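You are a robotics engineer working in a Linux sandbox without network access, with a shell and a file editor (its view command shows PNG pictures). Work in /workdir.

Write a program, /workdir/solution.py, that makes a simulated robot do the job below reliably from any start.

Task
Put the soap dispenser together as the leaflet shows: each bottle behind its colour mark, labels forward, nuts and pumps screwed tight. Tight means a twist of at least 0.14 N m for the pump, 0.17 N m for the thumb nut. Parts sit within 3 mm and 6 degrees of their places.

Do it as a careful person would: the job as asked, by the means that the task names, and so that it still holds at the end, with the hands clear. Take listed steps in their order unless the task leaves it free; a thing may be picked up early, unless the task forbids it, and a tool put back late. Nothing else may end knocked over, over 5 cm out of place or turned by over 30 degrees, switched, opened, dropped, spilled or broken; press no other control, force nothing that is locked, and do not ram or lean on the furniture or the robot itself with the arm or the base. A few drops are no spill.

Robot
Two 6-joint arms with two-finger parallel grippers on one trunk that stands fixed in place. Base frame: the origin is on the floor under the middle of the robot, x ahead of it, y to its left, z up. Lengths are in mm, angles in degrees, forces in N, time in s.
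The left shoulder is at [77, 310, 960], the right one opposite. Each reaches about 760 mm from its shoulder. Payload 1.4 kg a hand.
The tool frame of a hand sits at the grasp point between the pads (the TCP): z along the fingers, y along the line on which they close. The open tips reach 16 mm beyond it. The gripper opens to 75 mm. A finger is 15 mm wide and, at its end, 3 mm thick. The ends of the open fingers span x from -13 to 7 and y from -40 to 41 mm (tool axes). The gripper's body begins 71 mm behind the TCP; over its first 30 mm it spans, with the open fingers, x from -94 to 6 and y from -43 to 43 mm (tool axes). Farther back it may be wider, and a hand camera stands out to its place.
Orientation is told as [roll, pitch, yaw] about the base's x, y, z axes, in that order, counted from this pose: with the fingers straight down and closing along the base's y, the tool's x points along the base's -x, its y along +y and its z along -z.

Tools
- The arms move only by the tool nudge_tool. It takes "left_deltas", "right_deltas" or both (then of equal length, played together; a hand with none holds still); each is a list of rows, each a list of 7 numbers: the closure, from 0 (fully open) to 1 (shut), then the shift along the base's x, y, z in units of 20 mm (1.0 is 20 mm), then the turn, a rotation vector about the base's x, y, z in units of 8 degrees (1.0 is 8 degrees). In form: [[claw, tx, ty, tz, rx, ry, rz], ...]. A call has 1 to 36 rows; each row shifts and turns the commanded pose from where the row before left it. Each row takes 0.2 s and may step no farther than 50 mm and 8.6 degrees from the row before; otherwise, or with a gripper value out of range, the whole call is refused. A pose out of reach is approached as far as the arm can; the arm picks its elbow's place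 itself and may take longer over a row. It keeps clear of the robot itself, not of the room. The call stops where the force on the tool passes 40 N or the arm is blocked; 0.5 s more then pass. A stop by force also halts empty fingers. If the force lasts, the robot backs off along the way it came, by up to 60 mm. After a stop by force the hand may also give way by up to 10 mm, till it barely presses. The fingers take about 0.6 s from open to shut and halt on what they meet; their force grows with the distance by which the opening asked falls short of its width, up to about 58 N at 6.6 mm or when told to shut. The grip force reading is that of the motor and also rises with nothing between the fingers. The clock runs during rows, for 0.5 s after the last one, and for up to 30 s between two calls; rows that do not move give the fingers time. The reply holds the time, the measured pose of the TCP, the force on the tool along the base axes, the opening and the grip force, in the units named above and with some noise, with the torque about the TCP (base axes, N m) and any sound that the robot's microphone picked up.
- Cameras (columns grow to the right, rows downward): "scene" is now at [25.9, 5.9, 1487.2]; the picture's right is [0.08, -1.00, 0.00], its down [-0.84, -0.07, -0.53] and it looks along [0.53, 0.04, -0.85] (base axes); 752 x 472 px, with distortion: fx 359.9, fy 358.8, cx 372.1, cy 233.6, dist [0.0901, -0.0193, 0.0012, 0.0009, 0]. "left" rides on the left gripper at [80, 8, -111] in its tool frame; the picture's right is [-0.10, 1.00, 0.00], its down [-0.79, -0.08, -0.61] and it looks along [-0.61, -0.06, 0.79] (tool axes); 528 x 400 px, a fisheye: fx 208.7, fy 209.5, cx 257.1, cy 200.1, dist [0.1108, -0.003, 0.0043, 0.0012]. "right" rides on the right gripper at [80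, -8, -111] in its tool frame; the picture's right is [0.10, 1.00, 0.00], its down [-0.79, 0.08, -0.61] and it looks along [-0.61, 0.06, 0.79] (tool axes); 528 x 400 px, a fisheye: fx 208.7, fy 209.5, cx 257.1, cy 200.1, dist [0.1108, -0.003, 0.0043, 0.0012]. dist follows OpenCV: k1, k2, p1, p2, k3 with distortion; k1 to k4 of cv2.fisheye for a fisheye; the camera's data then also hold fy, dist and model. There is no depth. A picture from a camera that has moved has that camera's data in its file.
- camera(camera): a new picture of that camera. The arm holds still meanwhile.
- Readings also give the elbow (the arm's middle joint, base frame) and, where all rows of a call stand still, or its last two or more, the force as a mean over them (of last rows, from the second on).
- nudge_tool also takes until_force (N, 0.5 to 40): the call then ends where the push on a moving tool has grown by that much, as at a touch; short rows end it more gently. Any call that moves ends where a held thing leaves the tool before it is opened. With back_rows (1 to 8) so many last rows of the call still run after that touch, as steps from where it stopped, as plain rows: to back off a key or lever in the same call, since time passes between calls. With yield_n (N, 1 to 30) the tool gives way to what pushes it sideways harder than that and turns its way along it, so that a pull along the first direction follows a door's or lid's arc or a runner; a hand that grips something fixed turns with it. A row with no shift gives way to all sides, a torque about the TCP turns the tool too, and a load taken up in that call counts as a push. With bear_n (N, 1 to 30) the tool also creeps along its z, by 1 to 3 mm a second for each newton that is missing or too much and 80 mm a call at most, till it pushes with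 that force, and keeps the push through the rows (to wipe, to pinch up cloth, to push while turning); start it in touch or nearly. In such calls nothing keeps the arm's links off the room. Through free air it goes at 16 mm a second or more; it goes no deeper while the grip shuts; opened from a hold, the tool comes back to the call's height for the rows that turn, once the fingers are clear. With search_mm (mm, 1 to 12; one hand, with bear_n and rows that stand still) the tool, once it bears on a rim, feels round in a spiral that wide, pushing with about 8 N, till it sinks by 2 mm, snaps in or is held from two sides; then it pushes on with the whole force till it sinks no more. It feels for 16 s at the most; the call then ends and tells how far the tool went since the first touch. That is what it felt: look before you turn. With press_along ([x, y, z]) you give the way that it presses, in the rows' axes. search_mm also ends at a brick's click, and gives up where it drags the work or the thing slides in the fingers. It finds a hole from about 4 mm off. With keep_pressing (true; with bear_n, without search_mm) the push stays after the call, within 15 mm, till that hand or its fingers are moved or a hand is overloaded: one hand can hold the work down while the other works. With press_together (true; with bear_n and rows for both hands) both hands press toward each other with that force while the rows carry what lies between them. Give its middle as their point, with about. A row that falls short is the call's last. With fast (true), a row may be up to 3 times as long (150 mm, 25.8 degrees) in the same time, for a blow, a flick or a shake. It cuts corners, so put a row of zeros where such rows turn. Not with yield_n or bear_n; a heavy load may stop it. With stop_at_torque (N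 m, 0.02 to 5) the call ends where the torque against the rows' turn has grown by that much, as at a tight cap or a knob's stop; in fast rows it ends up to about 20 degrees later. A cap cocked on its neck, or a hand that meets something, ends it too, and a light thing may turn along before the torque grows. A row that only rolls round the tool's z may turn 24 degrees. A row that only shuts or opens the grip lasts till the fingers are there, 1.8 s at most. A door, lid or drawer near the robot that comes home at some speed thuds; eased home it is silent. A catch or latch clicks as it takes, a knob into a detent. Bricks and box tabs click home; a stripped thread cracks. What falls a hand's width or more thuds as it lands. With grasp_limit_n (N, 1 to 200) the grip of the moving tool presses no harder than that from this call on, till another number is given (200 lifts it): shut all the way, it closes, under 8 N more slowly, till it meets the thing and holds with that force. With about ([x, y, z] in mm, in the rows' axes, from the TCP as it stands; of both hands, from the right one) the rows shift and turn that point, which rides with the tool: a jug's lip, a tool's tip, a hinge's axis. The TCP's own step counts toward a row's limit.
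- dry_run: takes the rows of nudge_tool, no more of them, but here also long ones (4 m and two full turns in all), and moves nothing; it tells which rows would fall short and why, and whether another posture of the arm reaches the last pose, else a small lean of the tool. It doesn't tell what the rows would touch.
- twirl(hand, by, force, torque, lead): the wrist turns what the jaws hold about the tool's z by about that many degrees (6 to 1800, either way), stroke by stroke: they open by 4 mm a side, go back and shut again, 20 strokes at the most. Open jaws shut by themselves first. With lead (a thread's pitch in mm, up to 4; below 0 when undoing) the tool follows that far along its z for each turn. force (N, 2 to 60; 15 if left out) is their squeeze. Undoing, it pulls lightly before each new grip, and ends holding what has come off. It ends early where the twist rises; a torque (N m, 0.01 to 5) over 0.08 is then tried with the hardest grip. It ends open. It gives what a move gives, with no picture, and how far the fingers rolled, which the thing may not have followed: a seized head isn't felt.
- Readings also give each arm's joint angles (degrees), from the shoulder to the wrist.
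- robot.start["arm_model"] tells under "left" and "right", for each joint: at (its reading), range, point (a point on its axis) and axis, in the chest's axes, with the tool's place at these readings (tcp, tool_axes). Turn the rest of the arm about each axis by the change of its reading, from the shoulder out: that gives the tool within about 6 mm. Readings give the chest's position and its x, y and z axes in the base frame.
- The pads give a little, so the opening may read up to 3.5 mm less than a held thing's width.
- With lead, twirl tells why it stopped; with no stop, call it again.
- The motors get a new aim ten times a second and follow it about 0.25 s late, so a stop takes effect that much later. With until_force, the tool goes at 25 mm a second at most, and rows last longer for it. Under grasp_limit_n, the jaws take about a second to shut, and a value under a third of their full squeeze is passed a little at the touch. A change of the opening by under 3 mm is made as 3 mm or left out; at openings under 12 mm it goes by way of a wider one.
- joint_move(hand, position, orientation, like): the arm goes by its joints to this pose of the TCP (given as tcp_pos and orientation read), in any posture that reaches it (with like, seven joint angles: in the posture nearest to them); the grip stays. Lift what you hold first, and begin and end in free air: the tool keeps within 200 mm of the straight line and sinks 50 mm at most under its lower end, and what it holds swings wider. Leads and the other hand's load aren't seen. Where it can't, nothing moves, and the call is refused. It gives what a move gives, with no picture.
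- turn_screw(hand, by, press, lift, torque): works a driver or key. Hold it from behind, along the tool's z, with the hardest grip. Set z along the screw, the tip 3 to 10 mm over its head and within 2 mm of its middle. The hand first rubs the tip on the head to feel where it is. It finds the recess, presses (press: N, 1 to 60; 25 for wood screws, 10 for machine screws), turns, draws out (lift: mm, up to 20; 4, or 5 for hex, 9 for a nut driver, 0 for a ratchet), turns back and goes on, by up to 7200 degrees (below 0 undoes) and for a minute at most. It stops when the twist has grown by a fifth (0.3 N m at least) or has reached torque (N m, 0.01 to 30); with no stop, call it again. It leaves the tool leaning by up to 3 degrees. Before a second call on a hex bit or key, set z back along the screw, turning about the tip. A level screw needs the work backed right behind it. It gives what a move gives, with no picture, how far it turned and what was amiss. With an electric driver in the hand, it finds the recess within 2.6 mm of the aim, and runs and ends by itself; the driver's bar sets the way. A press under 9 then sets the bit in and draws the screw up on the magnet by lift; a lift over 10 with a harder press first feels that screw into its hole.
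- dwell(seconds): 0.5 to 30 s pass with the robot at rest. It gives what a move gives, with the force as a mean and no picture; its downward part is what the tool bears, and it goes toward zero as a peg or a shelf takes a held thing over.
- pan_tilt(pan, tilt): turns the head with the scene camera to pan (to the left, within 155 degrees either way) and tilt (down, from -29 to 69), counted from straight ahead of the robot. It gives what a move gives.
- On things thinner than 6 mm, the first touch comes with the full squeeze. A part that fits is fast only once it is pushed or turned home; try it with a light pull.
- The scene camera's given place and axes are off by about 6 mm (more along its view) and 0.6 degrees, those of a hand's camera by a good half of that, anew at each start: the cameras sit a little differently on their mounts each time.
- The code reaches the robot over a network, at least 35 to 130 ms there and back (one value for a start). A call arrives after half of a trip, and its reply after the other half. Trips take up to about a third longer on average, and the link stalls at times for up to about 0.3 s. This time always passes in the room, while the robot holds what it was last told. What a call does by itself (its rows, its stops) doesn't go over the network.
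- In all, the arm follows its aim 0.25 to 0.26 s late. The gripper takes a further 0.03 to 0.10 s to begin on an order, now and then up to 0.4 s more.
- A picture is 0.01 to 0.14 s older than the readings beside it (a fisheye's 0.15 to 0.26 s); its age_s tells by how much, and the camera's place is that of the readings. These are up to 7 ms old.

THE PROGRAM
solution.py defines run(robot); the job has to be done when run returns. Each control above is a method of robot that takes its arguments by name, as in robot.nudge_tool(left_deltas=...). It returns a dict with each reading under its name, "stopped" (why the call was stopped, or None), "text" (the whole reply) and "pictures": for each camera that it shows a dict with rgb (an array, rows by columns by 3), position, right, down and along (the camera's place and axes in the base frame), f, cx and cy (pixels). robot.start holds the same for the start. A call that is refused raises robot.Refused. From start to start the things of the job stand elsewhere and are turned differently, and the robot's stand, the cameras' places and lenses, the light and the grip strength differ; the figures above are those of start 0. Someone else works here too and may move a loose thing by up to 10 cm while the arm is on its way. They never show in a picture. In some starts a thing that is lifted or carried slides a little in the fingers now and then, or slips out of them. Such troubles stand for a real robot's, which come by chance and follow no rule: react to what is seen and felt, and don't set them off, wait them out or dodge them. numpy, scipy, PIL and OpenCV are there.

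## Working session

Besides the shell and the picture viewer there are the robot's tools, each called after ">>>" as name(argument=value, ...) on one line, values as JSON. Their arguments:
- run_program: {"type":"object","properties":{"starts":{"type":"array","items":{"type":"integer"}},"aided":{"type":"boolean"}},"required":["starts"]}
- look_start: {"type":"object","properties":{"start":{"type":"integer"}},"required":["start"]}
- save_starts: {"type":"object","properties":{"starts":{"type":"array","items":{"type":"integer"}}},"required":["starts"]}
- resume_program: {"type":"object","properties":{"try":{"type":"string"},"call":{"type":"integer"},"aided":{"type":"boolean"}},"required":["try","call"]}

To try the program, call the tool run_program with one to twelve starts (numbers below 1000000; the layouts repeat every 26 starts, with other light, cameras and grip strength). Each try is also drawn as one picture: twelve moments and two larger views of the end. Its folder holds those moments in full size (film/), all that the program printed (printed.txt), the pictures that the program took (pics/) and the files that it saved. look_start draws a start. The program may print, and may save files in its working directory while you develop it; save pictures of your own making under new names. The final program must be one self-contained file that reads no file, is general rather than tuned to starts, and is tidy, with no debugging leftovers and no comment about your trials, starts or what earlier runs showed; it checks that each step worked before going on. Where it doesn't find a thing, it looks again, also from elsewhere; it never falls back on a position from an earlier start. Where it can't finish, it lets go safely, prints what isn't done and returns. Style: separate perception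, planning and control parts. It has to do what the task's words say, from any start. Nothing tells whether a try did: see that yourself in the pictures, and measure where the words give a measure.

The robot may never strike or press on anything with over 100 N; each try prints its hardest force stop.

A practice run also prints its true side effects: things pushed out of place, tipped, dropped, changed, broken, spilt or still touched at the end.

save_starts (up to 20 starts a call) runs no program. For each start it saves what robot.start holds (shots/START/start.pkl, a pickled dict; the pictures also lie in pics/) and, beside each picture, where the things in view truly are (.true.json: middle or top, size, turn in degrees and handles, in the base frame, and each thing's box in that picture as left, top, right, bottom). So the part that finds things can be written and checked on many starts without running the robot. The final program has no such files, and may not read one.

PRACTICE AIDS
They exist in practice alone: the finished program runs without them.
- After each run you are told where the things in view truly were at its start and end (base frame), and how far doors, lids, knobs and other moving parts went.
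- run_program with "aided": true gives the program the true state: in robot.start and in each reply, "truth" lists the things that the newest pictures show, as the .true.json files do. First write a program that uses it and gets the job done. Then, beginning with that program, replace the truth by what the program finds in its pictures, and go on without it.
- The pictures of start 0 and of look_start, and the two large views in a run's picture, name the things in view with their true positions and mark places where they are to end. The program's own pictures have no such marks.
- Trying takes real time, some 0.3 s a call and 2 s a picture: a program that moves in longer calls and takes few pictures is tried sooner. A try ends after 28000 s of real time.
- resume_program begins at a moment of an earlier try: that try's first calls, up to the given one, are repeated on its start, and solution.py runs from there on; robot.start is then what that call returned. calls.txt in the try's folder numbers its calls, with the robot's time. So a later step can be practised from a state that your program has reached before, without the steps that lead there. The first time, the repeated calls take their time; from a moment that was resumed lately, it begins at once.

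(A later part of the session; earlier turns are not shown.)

```bash
cd /workdir && ls && wc -l src/*.py && cat mk.sh && cat src/m1_geometry.py src/m2_shapes.py
```

```text
ck.sh
dev
mk.sh
pics
runs
shots
solution.py
src
start0
tmp
   179 src/m1_geometry.py
   238 src/m2_shapes.py
   173 src/m3_vision.py
   262 src/m4_world.py
   223 src/m5_finder.py
   282 src/m6_plan.py
   126 src/m7_arm.py
   302 src/m8_hands.py
   326 src/m9_job.py
  2111 total
#!/bin/bash
# mk.sh experiment.py : build an experimental solution.py
cd /workdir; cat src/m*.py tmp/devtools.py "$@" > solution.py
"""Put the soap dispenser together.

The file has four parts: geometry, perception, control and planning. Lengths are in mm, angles
in degrees, and a pose is a 4 x 4 matrix.

Perception matches outline models of the parts to the pictures. One Kalman filter holds the
parts' poses together with the errors of both arms and all three cameras, so every picture also
calibrates the robot. Control moves the soft arms with their joint friction allowed for. Planning
picks grasps and places within reach, goes through the leaflet's steps and checks each of them.
"""
import contextlib
import copy
from collections import namedtuple

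import cv2
import numpy as np


class Trouble(Exception):
    """A step did not work out."""


# ==================================================================================================
# Geometry
# ==================================================================================================

AXES = np.eye(3)
DEGREE = np.pi / 180


def rotation(vector):
    return cv2.Rodrigues(np.asarray(vector, float) * DEGREE)[0]


def turn_vector(R):
    return cv2.Rodrigues(np.ascontiguousarray(R[:3, :3]))[0].ravel() / DEGREE


def frame(R=AXES, t=(0, 0, 0)):
    T = np.eye(4)
    T[:3, :3], T[:3, 3] = R, t
    return T


def moved(x=0.0, y=0.0, z=0.0):
    return frame(t=(x, y, z))


def turned(x=0.0, y=0.0, z=0.0):
    return frame(rotation((x, y, z)))


def upright(x, y, z, yaw=0.0):
    return frame(rotation((0, 0, yaw)), (x, y, z))


def inverse(T):
    return frame(T[:3, :3].T, -T[:3, :3].T @ T[:3, 3])


def carry(T, points):
    return np.asarray(points, float) @ T[:3, :3].T + T[:3, 3]


def blend(A, B, share):
    """The pose that lies this share of the way from A to B."""
    R = rotation(share * turn_vector(B[:3, :3] @ A[:3, :3].T)) @ A[:3, :3]
    return frame(R, A[:3, 3] + share * (B[:3, 3] - A[:3, 3]))


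def about(point, T):
    """A turn made about a point instead of the origin."""
    return moved(*point) @ T @ inverse(moved(*point))


def heading(T):
    return np.arctan2(T[1, 0], T[0, 0]) / DEGREE


def lean(T):
    """The angle between a pose's z axis and the vertical."""
    return np.arccos(min(1.0, abs(T[2, 2]))) / DEGREE


def wrap(angle, period=360.0):
    return (angle + period / 2) % period - period / 2


def length(v):
    return np.linalg.norm(v, axis=-1)


def grid(*axes):
    return np.stack(np.meshgrid(*axes, indexing="ij"), -1).reshape(-1, len(axes)).astype(float)


def eased(count):
    """Shares of a move, one for each row, that start and end gently."""
    t = np.arange(1, count + 1) / count
    return 0.4 * t + 0.6 * t * t * (3 - 2 * t)


# The six joints are: swing, shoulder, elbow, wrist pitch, wrist roll and spin.
SIDE = {"left": 1.0, "right": -1.0}
LOWEST = np.array([-140.0, -88, 30, -88, -88, -118])
HIGHEST = np.array([140.0, 118, 172, 88, 88, 118])
LINKS = (((0, 0, 0), 2, 0), ((20, 0, 0), 1, 0), ((0, 0, 264), 1, -90),
         ((245, 0, 60), 1, -90), ((0, 0, -74), 0, 0), ((0, 0, 0), 2, 0))
MASSES = ((1, 1.4, (0, 0, 130)), (2, 1.0, (120, 0, 50)), (3, 0.45, (0, 0, -55)), (5, 1.0, (-5, 0, -65)))
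DOWN = frame(np.diag([-1.0, 1.0, -1.0]))
TOOL = moved(-44, 0, -166.3) @ DOWN


def shoulder(hand):
    return np.array([60.0, 300 * SIDE[hand], 960.0])


def bearing(hand, point):
    """The direction in which a point lies from a shoulder."""
    x, y = np.subtract(point[:2], shoulder(hand)[:2])
    return np.arctan2(y, x) / DEGREE


def nearest_hand(point):
    return "left" if point[1] > 0 else "right"


def link_frames(hand, joints):
    frames = [moved(*shoulder(hand))]
    for (offset, axis, zero), angle in zip(LINKS, joints):
        frames.append(frames[-1] @ frame(rotation(AXES[axis] * (angle + zero)), offset))
    return frames[1:]


def tool_at(hand, joints):
    return link_frames(hand, joints)[-1] @ TOOL


def joints_at(hand, pose):
    """The joint angles for a tool pose. Out of reach, the elbow's angle falls below its range."""
    wrist = moved(*-shoulder(hand)) @ pose @ inverse(TOOL)
    swing = np.arctan2(wrist[1, 3], wrist[0, 3]) / DEGREE
    B = turned(z=-swing) @ wrist
    pitch, roll, spin = np.array([np.arctan2(B[0, 2], B[2, 2]), np.arcsin(np.clip(-B[1, 2], -1, 1)),
                                  np.arctan2(B[1, 0], B[1, 1])]) / DEGREE
    x, _, z = B[:3, 3] - (20, 0, 0) + rotation((0, pitch, 0)) @ (0, 0, 74)
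    upper, fore = 264.0, np.hypot(245, 60)
    bend = np.arccos(np.clip((x * x + z * z - upper ** 2 - fore ** 2) / (2 * upper * fore), -1, 1))
    lift = (np.arctan2(x, z) - np.arctan2(fore * np.sin(bend), upper + fore * np.cos(bend))) / DEGREE
    elbow = (bend + np.arctan2(60, 245)) / DEGREE
    return np.array([swing, lift, elbow, pitch - lift - elbow + 180, roll, spin])


def joint_axes(frames):
    """A point on each joint's axis, and its direction."""
    return (np.array([T[:3, 3] for T in frames]),
            np.array([T[:3, link[1]] for T, link in zip(frames, LINKS)]))


def weight_torques(frames):
    """The torque (N m) that the arm's own weight puts on each joint."""
    points, axes = joint_axes(frames)
    torques = np.zeros(6)
    for link, mass, middle in MASSES:
        lever = carry(frames[link], middle) - points
        torques[:link + 1] += (mass * 9.81e-3 * (lever[:, 0] * axes[:, 1] - lever[:, 1] * axes[:, 0]))[:link + 1]
    return torques


def joint_room(joints):
    """How far the joint nearest to an end of its range is from that end."""
    return min((joints - LOWEST).min(), (HIGHEST - joints).min())


def read_pose(reply, hand):
    roll, pitch, yaw = reply[hand + "_orientation"]
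    return moved(*reply[hand + "_tcp_pos"]) @ turned(z=yaw) @ turned(y=pitch) @ turned(x=roll) @ DOWN


# ==================================================================================================
# Perception: what the parts look like
# ==================================================================================================

TABLE = 740.0                               # height of the table top
BOARD = (110.0, 160.0, 9.0)                 # half sizes and thickness of the two boards
BASE = (120.0, 62.0, 12.0)                  # the same of the holder's base; its front is its -y side
ROW, PITCH, POST = 22.0, 56.0, 108.0        # y of the row of pockets, their spacing, x of the posts
POCKET, WALL_TOP = 25.3, 39.2               # half width and height of a pocket
POST_TOP, STUD_TOP = 103.0, 116.5
PAN_Y, RIM = -33.0, (81.2, 21.3, 16.0)      # middle, inner half sizes and top of the drip pan's rim
BOTTLE_HALF, SHOULDER, NECK, BOTTLE_TOP = 23.8, 89.8, 10.8, 114.4
PLATE = (118.9, 21.0, 4.0)
NUT, NUT_TOP = 12.2, 15.2
PAN = (79.7, 19.6, 17.0)
COLLAR, COLLAR_TOP, PUMP_TOP, TUBE = 14.8, 20.7, 44.6, 60.0   # counted from the collar's lower rim
RAILS, RACK_TOP = 21.0, 81.0                # heights over the table at which plate and pumps wait

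FINGER_LINES = (((7.6, 1.35, 15.8), (8.0, 6.6, -14.5), (8.05, 23.5, -55.2), (7.3, 24.2, -61.6),
                 (-42.8, 1.3, -27.0), (-6.35, -0.7, 13.3)),
                ((7.5, 2.2, 15.3), (8.15, 7.1, -14.5), (7.5, 22.8, -50.9), (4.5, 25.0, -66.5),
                 (-43.7, 1.7, -28.0), (-3.7, -0.5, 15.1)))


class Shape:
    """A part as sample points on its edges, and as solids that hide what lies behind them.

    An edge sample has a tangent, the normals of its two faces (zero for an edge that shows from
    every side), a rounding radius, a weight, and a weight for when it shows as a mere crease.
    The patches are points that show the part's paint. A turn by the period leaves its outline alike.
    """

    def __init__(self, spacing, paint=None, patches=None, period=360.0):
        self.spacing, self.paint, self.patches, self.period = spacing, paint, patches, period
        self.boxes, self.cylinders = [], []
        self.rows = np.zeros((0, 15))

    def _add(self, points, *columns):
        one = np.ones((len(points), 1))
        self.rows = np.vstack([self.rows, np.hstack([points] + [one * c for c in columns])])

    def _shares(self, span, least=1):
        count = max(least, round(span / self.spacing))
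        return (np.arange(count)[:, None] + 0.5) / count

    def line(self, a, b, weight=1.0, faces=np.zeros((2, 3)), radius=0.0, crease=1.0, trim=1.5):
        a, b, trim = np.array(a, float), np.array(b, float), trim + radius
        tangent, span = (b - a) / length(b - a), length(b - a) - 2 * trim
        self._add(a + tangent * (trim + span * self._shares(span)), tangent, *faces, radius, weight, crease)

    def rectangle(self, x0, x1, y0, y1, z, weight=1.0, up=0, **style):
        corners = [(x0, y0, z), (x1, y0, z), (x1, y1, z), (x0, y1, z), (x0, y0, z)]
        for a, b, side in zip(corners, corners[1:], (-AXES[1], AXES[0], AXES[1], -AXES[0])):
            self.line(a, b, weight, (side * abs(up), AXES[2] * up), **style)

    def circle(self, x, y, size, z, weight=1.0, up=0, radius=0.0, crease=1.0):
        angles = 2 * np.pi * self._shares(4 * np.pi * size, 10)
        out = np.hstack([np.cos(angles), np.sin(angles), 0 * angles])
        self._add(size * out + (x, y, z), np.cross(AXES[2], out), out * abs(up), AXES[2] * up,
                  radius, weight, crease)

    def box(self, x0, x1, y0, y1, z0, z1):
        self.boxes.append(np.array([(x0, y0, z0), (x1, y1, z1)]))

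    def block(self, x0, x1, y0, y1, z0, z1, foot=1.0, **style):
        self.box(x0, x1, y0, y1, z0, z1)
        self.rectangle(x0, x1, y0, y1, z1, 1.0, 1, **style)
        self.rectangle(x0, x1, y0, y1, z0, foot, -1, **style)
        if z1 - z0 > 20:
            for x, side_x in ((x0, -AXES[0]), (x1, AXES[0])):
                for y, side_y in ((y0, -AXES[1]), (y1, AXES[1])):
                    self.line((x, y, z0), (x, y, z1), 1.0, (side_x, side_y), **style)

    def cylinder(self, x, y, size, z0, z1, weight=1.0):
        self.cylinders.append((x, y, size, z0, z1))
        points = (x, y, z0 + 1) + AXES[2] * (z1 - z0 - 2) * self._shares(2 * (z1 - z0 - 2))
        for sense in (-1, 1):
            self._add(points, sense * AXES[2], np.zeros(6), -size, weight, 1.0)

    def edges(self, eye):
        """The points, tangents and weights of the edges that show from this place."""
        points, tangents, A, B = (self.rows[:, i:i + 3] for i in (0, 3, 6, 9))
        radius, weight, crease = self.rows[:, 12:].T
        cores = points - radius[:, None] * (A + B)
        sight = eye - cores
        out = np.cross(tangents, sight)
        distance = length(out) + 1e-9
        out *= (np.where((out * (A + B)).sum(1) < 0, -1, 1) / distance)[:, None]
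        inward = np.cross(out, tangents)
        inward *= np.sign((inward * sight).sum(1))[:, None]
        near = np.minimum(abs(radius) / distance, 0.9)[:, None]
        out = out * np.sqrt(1 - near ** 2) + near * inward
        a, b = (A * sight).sum(1) > 0, (B * sight).sum(1) > 0
        seen = cores + abs(radius)[:, None] * np.where((a & b)[:, None], (A + B) * 0.707, out)
        weight = weight * np.where(A.any(1), np.where(a & b, crease, a | b), distance > 1.3 * abs(radius))
        keep = (weight > 0) & ~self.hides(eye, np.where((radius < 0)[:, None], seen, points))
        return seen[keep], tangents[keep], weight[keep]

    def hides(self, eye, points, grow=-0.15):
        """Which of the sight lines from the eye to these points pass through the part."""
        rays = points - eye
        rays = np.where(abs(rays) < 1e-9, 1e-9, rays)
        hidden = np.zeros(len(points), bool)
        for low, high in self.boxes:
            a, b = (low - grow - eye) / rays, (high + grow - eye) / rays
            enter, leave = np.minimum(a, b).max(1), np.maximum(a, b).min(1)
            hidden |= (enter < leave) & (leave > 0) & (enter < 1)
        flat = (rays[:, :2] ** 2).sum(1)
        for x, y, size, z0, z1 in self.cylinders:
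            off = eye[:2] - (x, y)
            along = rays[:, :2] @ off
            root = np.sqrt(np.maximum(along ** 2 - flat * (off @ off - (size + grow) ** 2), 0))
            a, b = (z0 - grow - eye[2]) / rays[:, 2], (z1 + grow - eye[2]) / rays[:, 2]
            enter = np.maximum((-along - root) / flat, np.minimum(a, b))
            leave = np.minimum((root - along) / flat, np.maximum(a, b))
            hidden |= (enter < leave) & (leave > 0) & (enter < 1)
        return hidden

    def gap(self, points):
        """How far these points lie outside the part (negative: inside)."""
        gaps = [np.full(len(points), np.inf)]
        beyond = [np.maximum(low - points, points - high) for low, high in self.boxes]
        beyond += [np.c_[length(points[:, :2] - (x, y)) - size, np.maximum(z0 - points[:, 2], points[:, 2] - z1)]
                   for x, y, size, z0, z1 in self.cylinders]
        gaps += [length(np.maximum(d, 0)) + np.minimum(d.max(1), 0) for d in beyond]
        return np.min(gaps, 0)


def holder_shape():
    shape = Shape(4, "grey", grid(np.linspace(-100, 100, 4), [-48, -20, 54], [BASE[2]]))
    floor, x, y = 10.7, 84.65, 28.7
    shape.block(-118.55, 118.55, -60.4, 60.4, 0, floor, foot=0.5, crease=0.7)
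    shape.rectangle(-x, x, ROW - y, ROW + y, WALL_TOP, 0.5)
    shape.rectangle(-RIM[0], RIM[0], PAN_Y - RIM[1], PAN_Y + RIM[1], RIM[2] - 1, 0.3)
    for middle in (-PITCH, 0, PITCH):
        shape.rectangle(middle - POCKET, middle + POCKET, ROW - POCKET, ROW + POCKET, WALL_TOP)
    for side in (-1, 1):
        shape.box(-x, x, *sorted((ROW + side * POCKET, ROW + side * y)), floor, WALL_TOP)
        shape.box(-x, x, *sorted(PAN_Y + side * (RIM[1] + np.array([0, 3]))), floor, RIM[2] - 1)
        shape.box(*sorted((side * RIM[0], side * x)), PAN_Y - RIM[1], PAN_Y + RIM[1], floor, RIM[2] - 1)
        for wall in ((POCKET, PITCH - POCKET), (PITCH + POCKET, x)):
            shape.box(*sorted(side * np.array(wall)), ROW - y, ROW + y, floor, WALL_TOP)
        for corner in (ROW - y, ROW + y):
            shape.line((side * x, corner, floor), (side * x, corner, WALL_TOP), 0.5)
        for size, z0, z1 in ((5.9, floor, POST_TOP), (2.65, POST_TOP, STUD_TOP)):
            shape.cylinder(side * POST, ROW, size, z0, z1, 0.5)
            shape.circle(side * POST, ROW, size, z1)
        shape.circle(side * POST, ROW, 5.9, floor)
    return shape


def bottle_shape(paint):
    shape, half = Shape(3, paint, grid([-15, 15], [-15, 15], [SHOULDER - 8, SHOULDER]), 90), BOTTLE_HALF
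    shape.block(-half, half, -half, half, 0.55, SHOULDER, radius=4.2, crease=0.25)
    shape.cylinder(0, 0, NECK, SHOULDER, BOTTLE_TOP)
    shape.circle(0, 0, NECK, BOTTLE_TOP, 0.7, 1, crease=0.6)
    shape.circle(0, 0, 7.8, BOTTLE_TOP)
    shape.circle(0, 0, NECK, SHOULDER, 0.4)
    return shape


def plate_shape():
    shape, (x, y, z) = Shape(3, "grey", grid([-88, -28, 28, 88], [-10, 10], [PLATE[2]]), 180), PLATE
    shape.box(-x, x, -y, y, 0, z)
    shape.rectangle(-x, x, -y, y, z)
    for middle, size in ((-POST, 3.5), (-PITCH, 12.3), (0, 12.3), (PITCH, 12.3), (POST, 3.5)):
        shape.circle(middle, 0, size, z)
    return shape


def nut_shape():
    shape = Shape(2.5, "brass", grid([-5, 5], [-5, 5], [NUT_TOP - 2]), 1)
    shape.cylinder(0, 0, NUT, 3.9, NUT_TOP)
    shape.circle(0, 0, NUT, NUT_TOP)
    shape.circle(0, 0, NUT, 3.9, 0.5)
    shape.circle(0, 0, 3.0, NUT_TOP)
    return shape


def pan_shape():
    shape, (x, y, z) = Shape(3, "black", grid(np.linspace(-68, 68, 5), [-9, 9], [PAN[2] - 4]), 180), PAN
    shape.block(-x, x, -y, y, 2.2, z, crease=0.2, trim=5)
    return shape


def pump_shape():
    """The nozzle points along -y."""
    shape = Shape(2.5, "black", grid([-6, 6], [-6, 6], [6, 12]))
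    shape.cylinder(0, 0, 2.4, -TUBE, 0, 0.5)
    shape.cylinder(0, 0, COLLAR, 0, COLLAR_TOP)
    shape.circle(0, 0, COLLAR, 0, 1.0, -1)
    shape.circle(0, 0, COLLAR, COLLAR_TOP, 1.0, 1, radius=1.0, crease=0.3)
    shape.cylinder(0, 0, 5.0, COLLAR_TOP, 34.7)
    shape.cylinder(0, 0, 9.8, 34.7, PUMP_TOP)
    shape.circle(0, 0, 9.8, 34.7, 1.0, -1, radius=1.0, crease=0.3)
    shape.circle(0, 0, 9.8, PUMP_TOP, 1.0, 1, radius=1.0, crease=0.5)
    shape.block(-3.05, 3.05, -25.5, -8.8, 37, 44, radius=0.8, crease=0.3)
    return shape


def board_shape(rack=False):
    patches = grid([-85, 0, 85], [-135, -45, 45, 135], [BOARD[2]])
    shape, (x, y, z) = Shape(8, "grey", patches, 360 if rack else 180), BOARD
    shape.block(-x, x, -y, y, 0, z, foot=0.5, radius=2.5, crease=0.5)
    if rack:
        shape.block(-99.8, 99.8, 94.5, 134.5, 75.8, RACK_TOP, foot=0.5)
        shape.box(-99.8, -95, 94.5, 134.5, z, 75.8)
        shape.box(95, 99.8, 94.5, 134.5, z, 75.8)
    return shape


MARKS = {"orange bottle": -PITCH, "green bottle": PITCH, "white bottle": 0.0}     # x of each colour mark
NUTS, PUMPS = ("first nut", "second nut"), ("first pump", "second pump", "third pump")
THINGS = {                # the shape of each thing and the heights at which it may stand (None: on the ground)
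    "holder": (holder_shape(), (TABLE,)),
    "pump board": (board_shape(rack=True), (TABLE,)),
    "bottle board": (board_shape(), (TABLE,)),
    "plate": (plate_shape(), (TABLE + RAILS, None)),
    "pan": (pan_shape(), (None,)),
    **{name: (pump_shape(), (TABLE + RACK_TOP,)) for name in PUMPS},
    **{name: (bottle_shape(name.split()[0]), (None,)) for name in MARKS},
    **{name: (nut_shape(), (None,)) for name in NUTS}}


def finger_corners(hand, opening):
    """Both fingers' outlines as the hand's camera sees them, in the tool frame."""
    return [(np.array(corners) + (0, opening / 2, 0)) * (1, side * SIDE[hand], 1)
            for corners, side in zip(FINGER_LINES, (-1, 1))]


def finger_shape(hand, opening):
    shape = Shape(2.5)
    for corners in finger_corners(hand, opening):
        for i in (0, 1, 2, 4) if opening > 25 else (0, 1, 2):
            shape.line(corners[i], corners[i + 1], trim=1.0)
    return shape
```

```bash
cd /workdir && cat src/m3_vision.py src/m4_world.py
```

```text
# ==================================================================================================
# Perception: pictures
# ==================================================================================================

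GAMMA = 2.2
CLEAR_EDGE = 0.035        # the contrast at which an edge counts by half
PAINTS = {                # ranges of log brightness against the picture's median, log red / green, log blue / green
    "orange": ((-9, 0.6, -9), (9, 9, -1.0)), "green": ((-9, -9, -9), (9, -0.4, -0.5)),
    "white": ((-0.6, -0.2, -0.55), (9, 0.35, 0.1)), "grey": ((-1.2, -0.3, -0.32), (9, 0.28, 0.2)),
    "brass": ((-1.5, -0.15, -9), (9, 0.95, -0.6)), "black": ((-99, -9, -9), (-0.8, 9, 9))}
Outline = namedtuple("Outline", "points pixels normals weights share")


def picture_pose(picture):
    u, _, v = np.linalg.svd(np.array([picture["right"], picture["down"], picture["along"]], float).T)
    return frame(u @ v, picture["position"])


class View:
    """One picture with its lens, its edges and the pose that its camera is believed to have."""

    def __init__(self, picture, camera):
        self.camera, self.pose = camera, picture_pose(picture)
        self.focal = np.array([picture["f"], picture["fy"]])
        self.centre = np.array([picture["cx"], picture["cy"]])
        self.lens, self.fisheye = [float(k) for k in picture["dist"]], picture["model"] == "fisheye"
        self.light = cv2.GaussianBlur((picture["rgb"].astype(np.float32) / 255) ** GAMMA, (0, 0), 0.6)
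        self.valid = np.zeros(self.light.shape[:2], np.uint8)
        self.valid[3:-3, 3:-3] = 1
        if self.fisheye:
            rows, columns = np.indices(self.valid.shape)
            self.valid[np.hypot(columns - self.centre[0], rows - self.centre[1]) > 1.25 * self.focal[0]] = 0
        self.free = self.valid.copy()
        red, green, blue = cv2.split(self.light)
        grey = (red + green + blue) / 3
        self.middle = np.median(grey[self.valid > 0])
        self.gain = 1 / GAMMA / self.middle / (cv2.GaussianBlur(grey, (0, 0), 1) / self.middle + 0.08) ** 0.77
        channels = np.dstack([grey, 1.2 * (red - blue), 1.6 * green - 0.8 * (red + blue)])
        self.slopes = [cv2.Sobel(channels, cv2.CV_32F, *way, ksize=3) / 8 for way in ((1, 0), (0, 1))]
        red, green, blue = cv2.split(self.light + 0.01 * self.middle)
        self.tones = np.log(np.dstack([grey / self.middle + 0.01, red / green, blue / green]))
        self._edge_maps = {}

    def cover(self, fingers):
        """Blind the view where the gripper is; the fingers' corners are given in the base frame."""
        hand = np.zeros_like(self.free)
        for corners in fingers:
            corners = np.insert(corners, 4, 1.6 * corners[4] - 0.6 * corners[5], 0)
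            shares = np.linspace(0, 1, 4)[None, :, None]
            rim = corners[:, None] * (1 - shares) + np.roll(corners, -1, 0)[:, None] * shares
            cv2.fillPoly(hand, [np.rint(self.project(rim.reshape(-1, 3))).astype(np.int32)], 1)
        hand[int(min(self.project(corners[3])[1] for corners in fingers)) - 2:] = 1
        self.free = self.valid & (1 - cv2.dilate(hand, np.ones((7, 7), np.uint8)))

    def through_lens(self, points):
        """Pixels of points in the camera's own frame."""
        x, y, z = points[..., 0], points[..., 1], points[..., 2]
        k = self.lens
        if self.fisheye:
            off = np.sqrt(x * x + y * y) + 1e-9
            angle = np.arctan2(off, z)
            s = angle * angle
            scale = angle * (1 + s * (k[0] + s * (k[1] + s * (k[2] + s * k[3])))) / off
            x, y = x * scale, y * scale
        else:
            x, y = x / np.maximum(z, 1e-3), y / np.maximum(z, 1e-3)
            s = np.minimum(x * x + y * y, 4)
            scale = 1 + s * (k[0] + s * (k[1] + s * k[4]))
            x, y = (x * scale + 2 * k[2] * x * y + k[3] * (s + 2 * x * x),
                    y * scale + 2 * k[3] * x * y + k[2] * (s + 2 * y * y))
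        return np.stack([x, y], -1) * self.focal + self.centre

    def project(self, points):
        return self.through_lens((points - self.pose[:3, 3]) @ self.pose[:3, :3])

    def pixel_size(self, point):
        return length(point - self.pose[:3, 3]) / self.focal[0]

    def index(self, pixels):
        rows, columns = self.valid.shape
        return (np.clip(pixels[..., 1] + 0.5, 0, rows - 1).astype(int),
                np.clip(pixels[..., 0] + 0.5, 0, columns - 1).astype(int))

    @staticmethod
    def sample(image, pixels, order=cv2.INTER_LINEAR):
        return cv2.remap(image, pixels.astype(np.float32), None, order)

    def paint_share(self, paint, points):
        """The share of these points (the last but one index) that show a paint; unseen ones count by half."""
        at, (low, high) = self.index(self.project(points)), PAINTS[paint]
        return np.where(self.free[at], ((self.tones[at] > low) & (self.tones[at] < high)).all(-1), 0.5).mean(-1)

    def unhidden(self, points, others):
        shown = np.ones(len(points), bool)
        for shape, pose in others:
            into = inverse(pose)
            shown &= ~shape.hides(carry(into, self.pose[:3, 3]), carry(into, points))
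        return shown

    def outline(self, shape, pose, others=(), region=None):
        """A part's visible edge samples (points in its own frame), with the share of it in sight."""
        local, tangents, weights = shape.edges(carry(inverse(pose), self.pose[:3, 3]))
        points = carry(pose, local)
        pixels = self.project(points)
        along = (self.project(points + 0.1 * tangents @ pose[:3, :3].T) - pixels) / 0.1
        stretch = length(along) + 1e-12
        keep = stretch * self.pixel_size(points) > 0.25
        weights = weights * np.minimum(1, stretch * shape.spacing / 2.5)
        whole = weights[keep].sum() + 1e-9
        keep &= (self.free if region is None else region)[self.index(pixels)] > 0
        keep &= (points - self.pose[:3, 3]) @ self.pose[:3, 2] > 0
        keep[keep] = self.unhidden(points[keep], others)
        normals = along[:, ::-1] * (-1, 1) / stretch[:, None]
        return Outline(local[keep], pixels[keep], normals[keep], weights[keep], weights[keep].sum() / whole)

    def edges_near(self, outline, reach, region):
        """For each sample, the offsets and strengths of the four best edges across it."""
        steps = np.arange(-reach - 1, reach + 1.01, 0.5)
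        normals = outline.normals[:, None]
        tangents = normals[..., ::-1] * (1, -1)
        pixels = outline.pixels[:, None] + steps[:, None] * normals
        gx, gy = (sum(self.sample(slope, pixels + aside * tangents, cv2.INTER_CUBIC) for aside in (-1, 0, 1)) / 3
                  for slope in self.slopes)
        across = length(gx * normals[..., :1] + gy * normals[..., 1:])
        along = length(gx * tangents[..., :1] + gy * tangents[..., 1:])[:, 1:-1]
        before, here, after, pixels = across[:, :-2], across[:, 1:-1], across[:, 2:], pixels[:, 1:-1]
        peak = (here > before) & (here >= after) & (region[self.index(pixels)] > 0)
        offsets = steps[1:-1] + peak * 0.25 * (before - after) / np.minimum(before - 2 * here + after, -1e-9)
        contrast = np.maximum(here - 1.2 * along, 0) * self.sample(self.gain, pixels)
        strengths = peak * contrast ** 2 / (contrast ** 2 + CLEAR_EDGE ** 2)
        best = np.argsort(-strengths, 1)[:, :4]
        return np.take_along_axis(offsets, best, 1), np.take_along_axis(strengths, best, 1)

    def edge_maps(self, spread):
        """For twelve directions, how much an edge within so many pixels stands out from the clutter."""
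        if spread not in self._edge_maps:
            maps, (gx, gy) = [], self.slopes
            disc = cv2.getStructuringElement(cv2.MORPH_ELLIPSE, (2 * spread + 1,) * 2)
            for angle in np.arange(12) * np.pi / 12:
                c, s = np.float32(np.cos(angle)), np.float32(np.sin(angle))
                contrast = np.maximum(length(gx * c + gy * s) - 2 * length(gy * c - gx * s), 0) * self.gain
                strength = contrast ** 2 / (contrast ** 2 + CLEAR_EDGE ** 2) * self.free
                strength = cv2.GaussianBlur(cv2.dilate(strength, disc), (0, 0), 0.5 + 0.4 * spread)
                maps.append((strength - 0.6 * cv2.blur(strength, (6 * spread + 9,) * 2)) * self.free)
            self._edge_maps[spread] = np.array(maps)
        return self._edge_maps[spread]

    def edge_score(self, pixels, normals, weights, spread):
        """How well each of many placings (the first index of pixels) of an outline meets edges."""
        directions = np.rint(np.arctan2(normals[:, 1], normals[:, 0]) / np.pi * 12).astype(int) % 12
        return self.edge_maps(spread)[(directions, *self.index(pixels))] @ weights / weights.sum()

    def pixel_slopes(self, points, normals):
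        """Pixels moved along each normal for a millimetre along each base axis."""
        ahead, behind = (self.project(points[:, None] + step * AXES) for step in (0.05, -0.05))
        return ((ahead - behind) * normals[:, None]).sum(2) / 0.1

    def aimed(self, points, normals, weights, span):
        """The camera pose, within so many degrees of the believed one, that best puts points on edges."""
        local = carry(inverse(self.pose), points)
        ahead = local.mean(0) / length(local.mean(0))
        right = np.cross(AXES[1], ahead) / length(np.cross(AXES[1], ahead))
        steps = np.arange(-np.ceil(span / 0.7), span / 0.7 + 1) * 0.7
        swings = np.array([rotation(a * right + b * np.cross(ahead, right)) for a in steps for b in steps])
        trials = []
        for closer in (-12, 0, 12) if span > 4 else (0,):
            for roll in (-5, -2.5, 0, 2.5, 5) if span > 4 else (0,):
                turns = swings @ rotation(roll * ahead)
                scores = self.edge_score(self.through_lens((local - closer * ahead) @ turns), normals, weights, 2)
                trials.append((scores.max(), frame(turns[scores.argmax()], closer * ahead)))
        return self.pose @ max(trials, key=lambda trial: trial[0])[1]


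# ==================================================================================================
# Perception: where everything is
# ==================================================================================================

# Means and spreads of an arm's errors. Five rows go by joint: offset, sag per N m, backlash, scale
# error per 50 degrees, and a rest that changes with posture. The last is the pose of its mounting.
ARM_MEANS = np.array([[0, 0, 0, 0, 0, 0], [0, 0.1, -0.05, 0.3, 0.5, -1.0],
                      [-0.16, -0.07, -0.04, -0.07, -0.15, -0.21], [0, -0.3, 0, 0, 0, -0.07],
                      [0, 0, 0, 0, 0, 0], [0, -1.5, -1.5, 0, -1.0, 0]])
ARM_SPREADS = np.array([[1.0, 1.2, 1.5, 2.0, 2.0, 2.0], [0, 0.15, 0.25, 0.6, 1.2, 0.6],
                        [0.04, 0.04, 0.04, 0.04, 0.04, 0.05], [0.15, 0.5, 0.3, 0.5, 0.6, 0.1],
                        [0.07, 0.07, 0.09, 0.12, 0.14, 0.14], [9, 3, 3, 0.25, 0.3, 0.3]])
MID_POSTURE = np.array([0, 15, 100, 55, 0, 0])
HAND_CAMERA_SPREAD = (3.5, 2.5, 3.5, 0.35, 0.35, 0.35)
SCENE_CAMERA_SPREAD = (6, 6, 10, 0.6, 0.6, 0.6)
DOUBTFUL = 0.3            # an outline that meets edges less than this is left out of a fit

Node = namedtuple("Node", "parent home slots")
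Match = namedtuple("Match", "quality share weakest")


def spread_on_plane(shift, yaw):
    return np.array([shift, shift, 0, 0, 0, yaw], float)


def turn_columns(points, axes):
    """The twists (about the base origin) of one degree round each of these axes."""
    return np.vstack([np.cross(points, axes).T * DEGREE, axes.T])


def offset_frame(home, offset):
    return frame(rotation(offset[3:]) @ home[:3, :3], home[:3, 3] + offset[:3])


class World:
    """A tree of frames whose errors share one Kalman filter.

    The roots are the base (None) and the two tools ("left", "right"). A part hangs on the base,
    on the holder once it is fitted, or on a tool while it is held.
    """

    def __init__(self, start):
        self.state, self.covariance = np.zeros(0), np.zeros((0, 0))
        self.nodes, self.shapes = {}, {}
        self.arm_slots, self.joints, self.play, self.openings = {}, {}, {}, {}
        for hand in SIDE:
            self.arm_slots[hand] = self._allot(36)
            self._reset(self.arm_slots[hand], ARM_MEANS.ravel(), ARM_SPREADS.ravel())
            tool = read_pose(start, hand)
            self.joints[hand], self.play[hand] = joints_at(hand, tool), np.zeros(6)
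            self.openings[hand] = start[hand + "_gripper_width"]
            mount = inverse(tool) @ picture_pose(start["pictures"][hand])
            self.put(hand + " camera", mount, HAND_CAMERA_SPREAD, hand)
            self.put(hand + " fingers", frame(), np.zeros(6), hand)

    def copy(self):
        other = copy.copy(self)
        other.__dict__ = {name: value.copy() for name, value in self.__dict__.items()}
        return other

    def _allot(self, count):
        self.state, self.covariance = np.pad(self.state, (0, count)), np.pad(self.covariance, (0, count))
        return np.arange(len(self.state) - count, len(self.state))

    def _reset(self, slots, values, spreads):
        self.state[slots] = values
        self.covariance[slots] = self.covariance[:, slots] = 0
        self.covariance[slots, slots] = np.square(spreads)

    # ---- frames

    def put(self, name, pose, spread, parent=None, shape=None):
        """Believe anew that a thing has this pose in its parent's frame."""
        slots = self.nodes[name].slots if name in self.nodes else self._allot(6)
        self.nodes[name] = Node(parent, pose, slots)
        self._reset(slots, 0, spread)
        if shape is not None:
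            self.shapes[name] = shape

    def loosen(self, name, spread):
        slots = self.nodes[name].slots
        self.covariance[slots, slots] += np.square(spread)

    def forget(self, name):
        self.shapes.pop(name, None)

    def parent(self, name):
        return self.nodes[name].parent

    def held(self, hand):
        return next((name for name in self.shapes if self.parent(name) == hand), None)

    def pose(self, name, within=None):
        if within is not None:
            return inverse(self.pose(within)) @ self.pose(name)
        if name is None:
            return frame()
        if name in SIDE:
            return self.true_links(name, self.joints[name], self.play[name])[-1] @ TOOL
        node = self.nodes[name]
        return self.pose(node.parent) @ offset_frame(node.home, self.state[node.slots])

    def jacobian(self, name):
        """The twist of a frame, about the base origin, for a unit of each state."""
        if name is None:
            return np.zeros((6, len(self.state)))
        if name in SIDE:
            J, slots = self.jacobian(None), self.arm_slots[name]
            joints, play = self.joints[name], self.play[name]
            columns = turn_columns(*joint_axes(self.true_links(name, joints, play)))
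            J[:, slots[:30]] = np.hstack([columns * row for row in self._factors(name, joints, play)])
            J[:, slots[30:]] = np.hstack([np.eye(6, 3), turn_columns(shoulder(name), AXES)])
            return J
        node = self.nodes[name]
        J, axes = self.jacobian(node.parent), self.pose(node.parent)[:3, :3]
        J[:3, node.slots[:3]] = axes
        J[:, node.slots[3:]] = turn_columns(self.pose(name)[:3, 3], axes.T)
        return J

    def relative_jacobian(self, name, other, point):
        J = self.jacobian(name) - self.jacobian(other)
        J[:3] += np.cross(J[3:].T, point).T * DEGREE
        return J

    def doubt(self, name, other):
        """Standard deviations of one frame's pose against another's, along and about the base axes."""
        J = self.relative_jacobian(name, other, self.pose(name)[:3, 3])
        return np.sqrt(np.maximum(np.diag(J @ self.covariance @ J.T), 0))

    # ---- arms

    @staticmethod
    def _factors(hand, joints, play):
        return np.array([np.ones(6), weight_torques(link_frames(hand, joints)), play,
                         (joints - MID_POSTURE) / 50, np.ones(6)])

    def _joint_errors(self, hand, joints, play):
        return (self.state[self.arm_slots[hand][:30]].reshape(5, 6) * self._factors(hand, joints, play)).sum(0)

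    def _mounting(self, hand):
        home = moved(*shoulder(hand))
        return offset_frame(home, self.state[self.arm_slots[hand][30:]]) @ inverse(home)

    def true_links(self, hand, joints, play):
        mounting = self._mounting(hand)
        return [mounting @ T for T in link_frames(hand, joints + self._joint_errors(hand, joints, play))]

    def motor_joints(self, hand, pose, play=np.zeros(6)):
        """The joint readings at which the tool truly has this pose."""
        joints = true = joints_at(hand, inverse(self._mounting(hand)) @ pose)
        for _ in range(3):
            joints = true - self._joint_errors(hand, joints, play)
        return joints

    def arm_moved(self, hand, joints, play, opening):
        travel = length(joints - self.joints[hand]) + 2 * length(play - self.play[hand])
        kept, slots = np.exp(-travel / 40), self.arm_slots[hand][24:30]
        self.state[slots] *= kept
        self.covariance[slots] *= kept
        self.covariance[:, slots] *= kept
        self.covariance[slots, slots] += (1 - kept ** 2) * ARM_SPREADS[4] ** 2
        self.joints[hand], self.play[hand], self.openings[hand] = joints, play, opening

    # ---- pictures

    def view(self, picture, camera):
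        view = View(picture, camera + " camera")
        if camera not in SIDE and (view.camera not in self.nodes
                                   or abs(self.nodes[view.camera].home - view.pose)[:3, :3].max() > 0.01):
            self.put(view.camera, view.pose, SCENE_CAMERA_SPREAD)
        view.pose = self.pose(view.camera)
        if camera in SIDE:
            self._fit(view, {camera + " fingers": finger_shape(camera, self.openings[camera])}, region=view.valid)
            view.cover([carry(self.pose(camera), corners) for corners in finger_corners(camera, self.openings[camera])])
        return view

    def solids(self, *without):
        return [(shape, self.pose(name)) for name, shape in self.shapes.items() if name not in without]

    def observe(self, view, without=()):
        """Learn from a picture. Returns how well each thing in it matched, and how much of it showed."""
        view.pose = self.pose(view.camera)
        shapes = {name: shape for name, shape in self.shapes.items()
                  if name not in without and view.outline(shape, self.pose(name)).weights.sum() > 4}
        return self._fit(view, shapes, guess=self._first_guess(view, shapes))

    def adjust(self, view, name):
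        """Fit one thing, which is nearly where it is believed to be."""
        return self._fit(view, {name: self.shapes[name]}).get(name, Match(0.0, 0.0, 0.0))

    def _first_guess(self, view, shapes):
        """Where the camera's aim is too uncertain for a local fit, search for it."""
        names = [name for name in shapes if self.parent(name) not in SIDE]
        if not names:
            return None
        span = min(self.doubt(name, view.camera)[:3].max() / view.pixel_size(self.pose(name)[:3, 3])
                   for name in names) / view.focal[0] / DEGREE * 3
        outlines = [view.outline(shapes[name], self.pose(name), self.solids(name)) for name in names]
        points = np.vstack([carry(self.pose(name), o.points) for name, o in zip(names, outlines)])
        if span < 1.2 or len(points) < 40:
            return None
        some = slice(None, None, 1 + len(points) // 400)
        aimed = view.aimed(points[some], np.vstack([o.normals for o in outlines])[some],
                           np.concatenate([o.weights for o in outlines])[some], min(span, 9))
        change, middle = view.pose @ inverse(aimed), points.mean(0)
        J = np.mean([self.relative_jacobian(name, view.camera, middle) for name in names], 0)
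        spread = J @ self.covariance @ J.T + np.diag([1, 1, 1, 1.5, 1.5, 1.5]) ** 2
        twist = np.r_[carry(change, middle) - middle, turn_vector(change)]
        return self.state + self.covariance @ J.T @ np.linalg.solve(spread, twist)

    def _fit(self, view, shapes, guess=None, region=None):
        """An iterated Kalman update on the outlines' distances from edges, from coarse to fine."""
        region = view.free if region is None else region
        prior, covariance, matches = self.state, self.covariance, {}
        self.state = prior if guess is None else guess
        for blur in (4, 2.5, 1.5, 1, 0.7):
            view.pose = self.pose(view.camera)
            outlines = {name: view.outline(shape, self.pose(name), self.solids(name) if name in self.shapes else (),
                                           region) for name, shape in shapes.items()}
            outlines = {name: o for name, o in outlines.items() if len(o.points) > 5}
            edges = {name: view.edges_near(o, int(np.ceil(2.5 * blur)), region) for name, o in outlines.items()}
            for _ in range(3 if outlines else 0):
                view.pose = self.pose(view.camera)
                size = 6 * len(outlines)
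                J, information, pull = np.zeros((size, len(prior))), np.zeros((size, size)), np.zeros(size)
                for i, (name, outline) in enumerate(outlines.items()):
                    at, pose = slice(6 * i, 6 * i + 6), self.pose(name)
                    J[at] = self.relative_jacobian(name, view.camera, pose[:3, 3])
                    information[at, at], pull[at], matches[name] = edge_evidence(view, pose, outline, *edges[name], blur)
                gain = self.covariance @ J.T @ np.linalg.inv(np.eye(size) + information @ J @ self.covariance @ J.T)
                self.state = prior + gain @ (pull + information @ J @ (self.state - prior))
                covariance = self.covariance - gain @ information @ J @ self.covariance
        self.covariance = (covariance + covariance.T) / 2
        view.pose = self.pose(view.camera)
        return matches


def edge_evidence(view, pose, outline, offsets, strengths, blur):
    """What the edges near an outline say of a part's twist: information, pull, and the match's quality."""
    points = carry(pose, outline.points)
    offsets = offsets - ((view.project(points) - outline.pixels) * outline.normals).sum(1)[:, None]
    votes = strengths * np.exp(-0.5 * (offsets / blur) ** 2)
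    total = votes.sum(1)
    weights = outline.weights * total / (total + 0.15)
    quality = weights.sum() / outline.weights.sum()
    met, whole = (outline.normals.T * w @ outline.normals + 0.01 * np.eye(2) for w in (weights, outline.weights))
    match = Match(quality, outline.share, np.linalg.eigvals(np.linalg.solve(whole, met)).real.min())
    weights = weights / (1 + blur ** 2) * (quality > DOUBTFUL)
    slopes = view.pixel_slopes(points, outline.normals)
    rows = np.hstack([slopes, np.cross(points - pose[:3, 3], slopes) * DEGREE])
    information = rows.T @ (rows * weights[:, None])
    pull = 1.3 * rows.T @ (weights * (votes * offsets).sum(1) / (total + 1e-9))
    # The model's own errors do not average out over the samples: they set a floor, most of all in depth.
    middle = points.mean(0)
    sight, size = middle - view.pose[:3, 3], length(points - middle).mean() + 2
    floor = 0.2 * view.pixel_size(middle)
    noise = np.diag([floor] * 3 + [floor / size / DEGREE] * 3) ** 2
    noise[:3, :3] += np.outer(sight, sight) * (0.8 * floor / size) ** 2
    damping = np.linalg.inv(np.eye(6) + information @ noise)
    return damping @ information, damping @ pull, match
```

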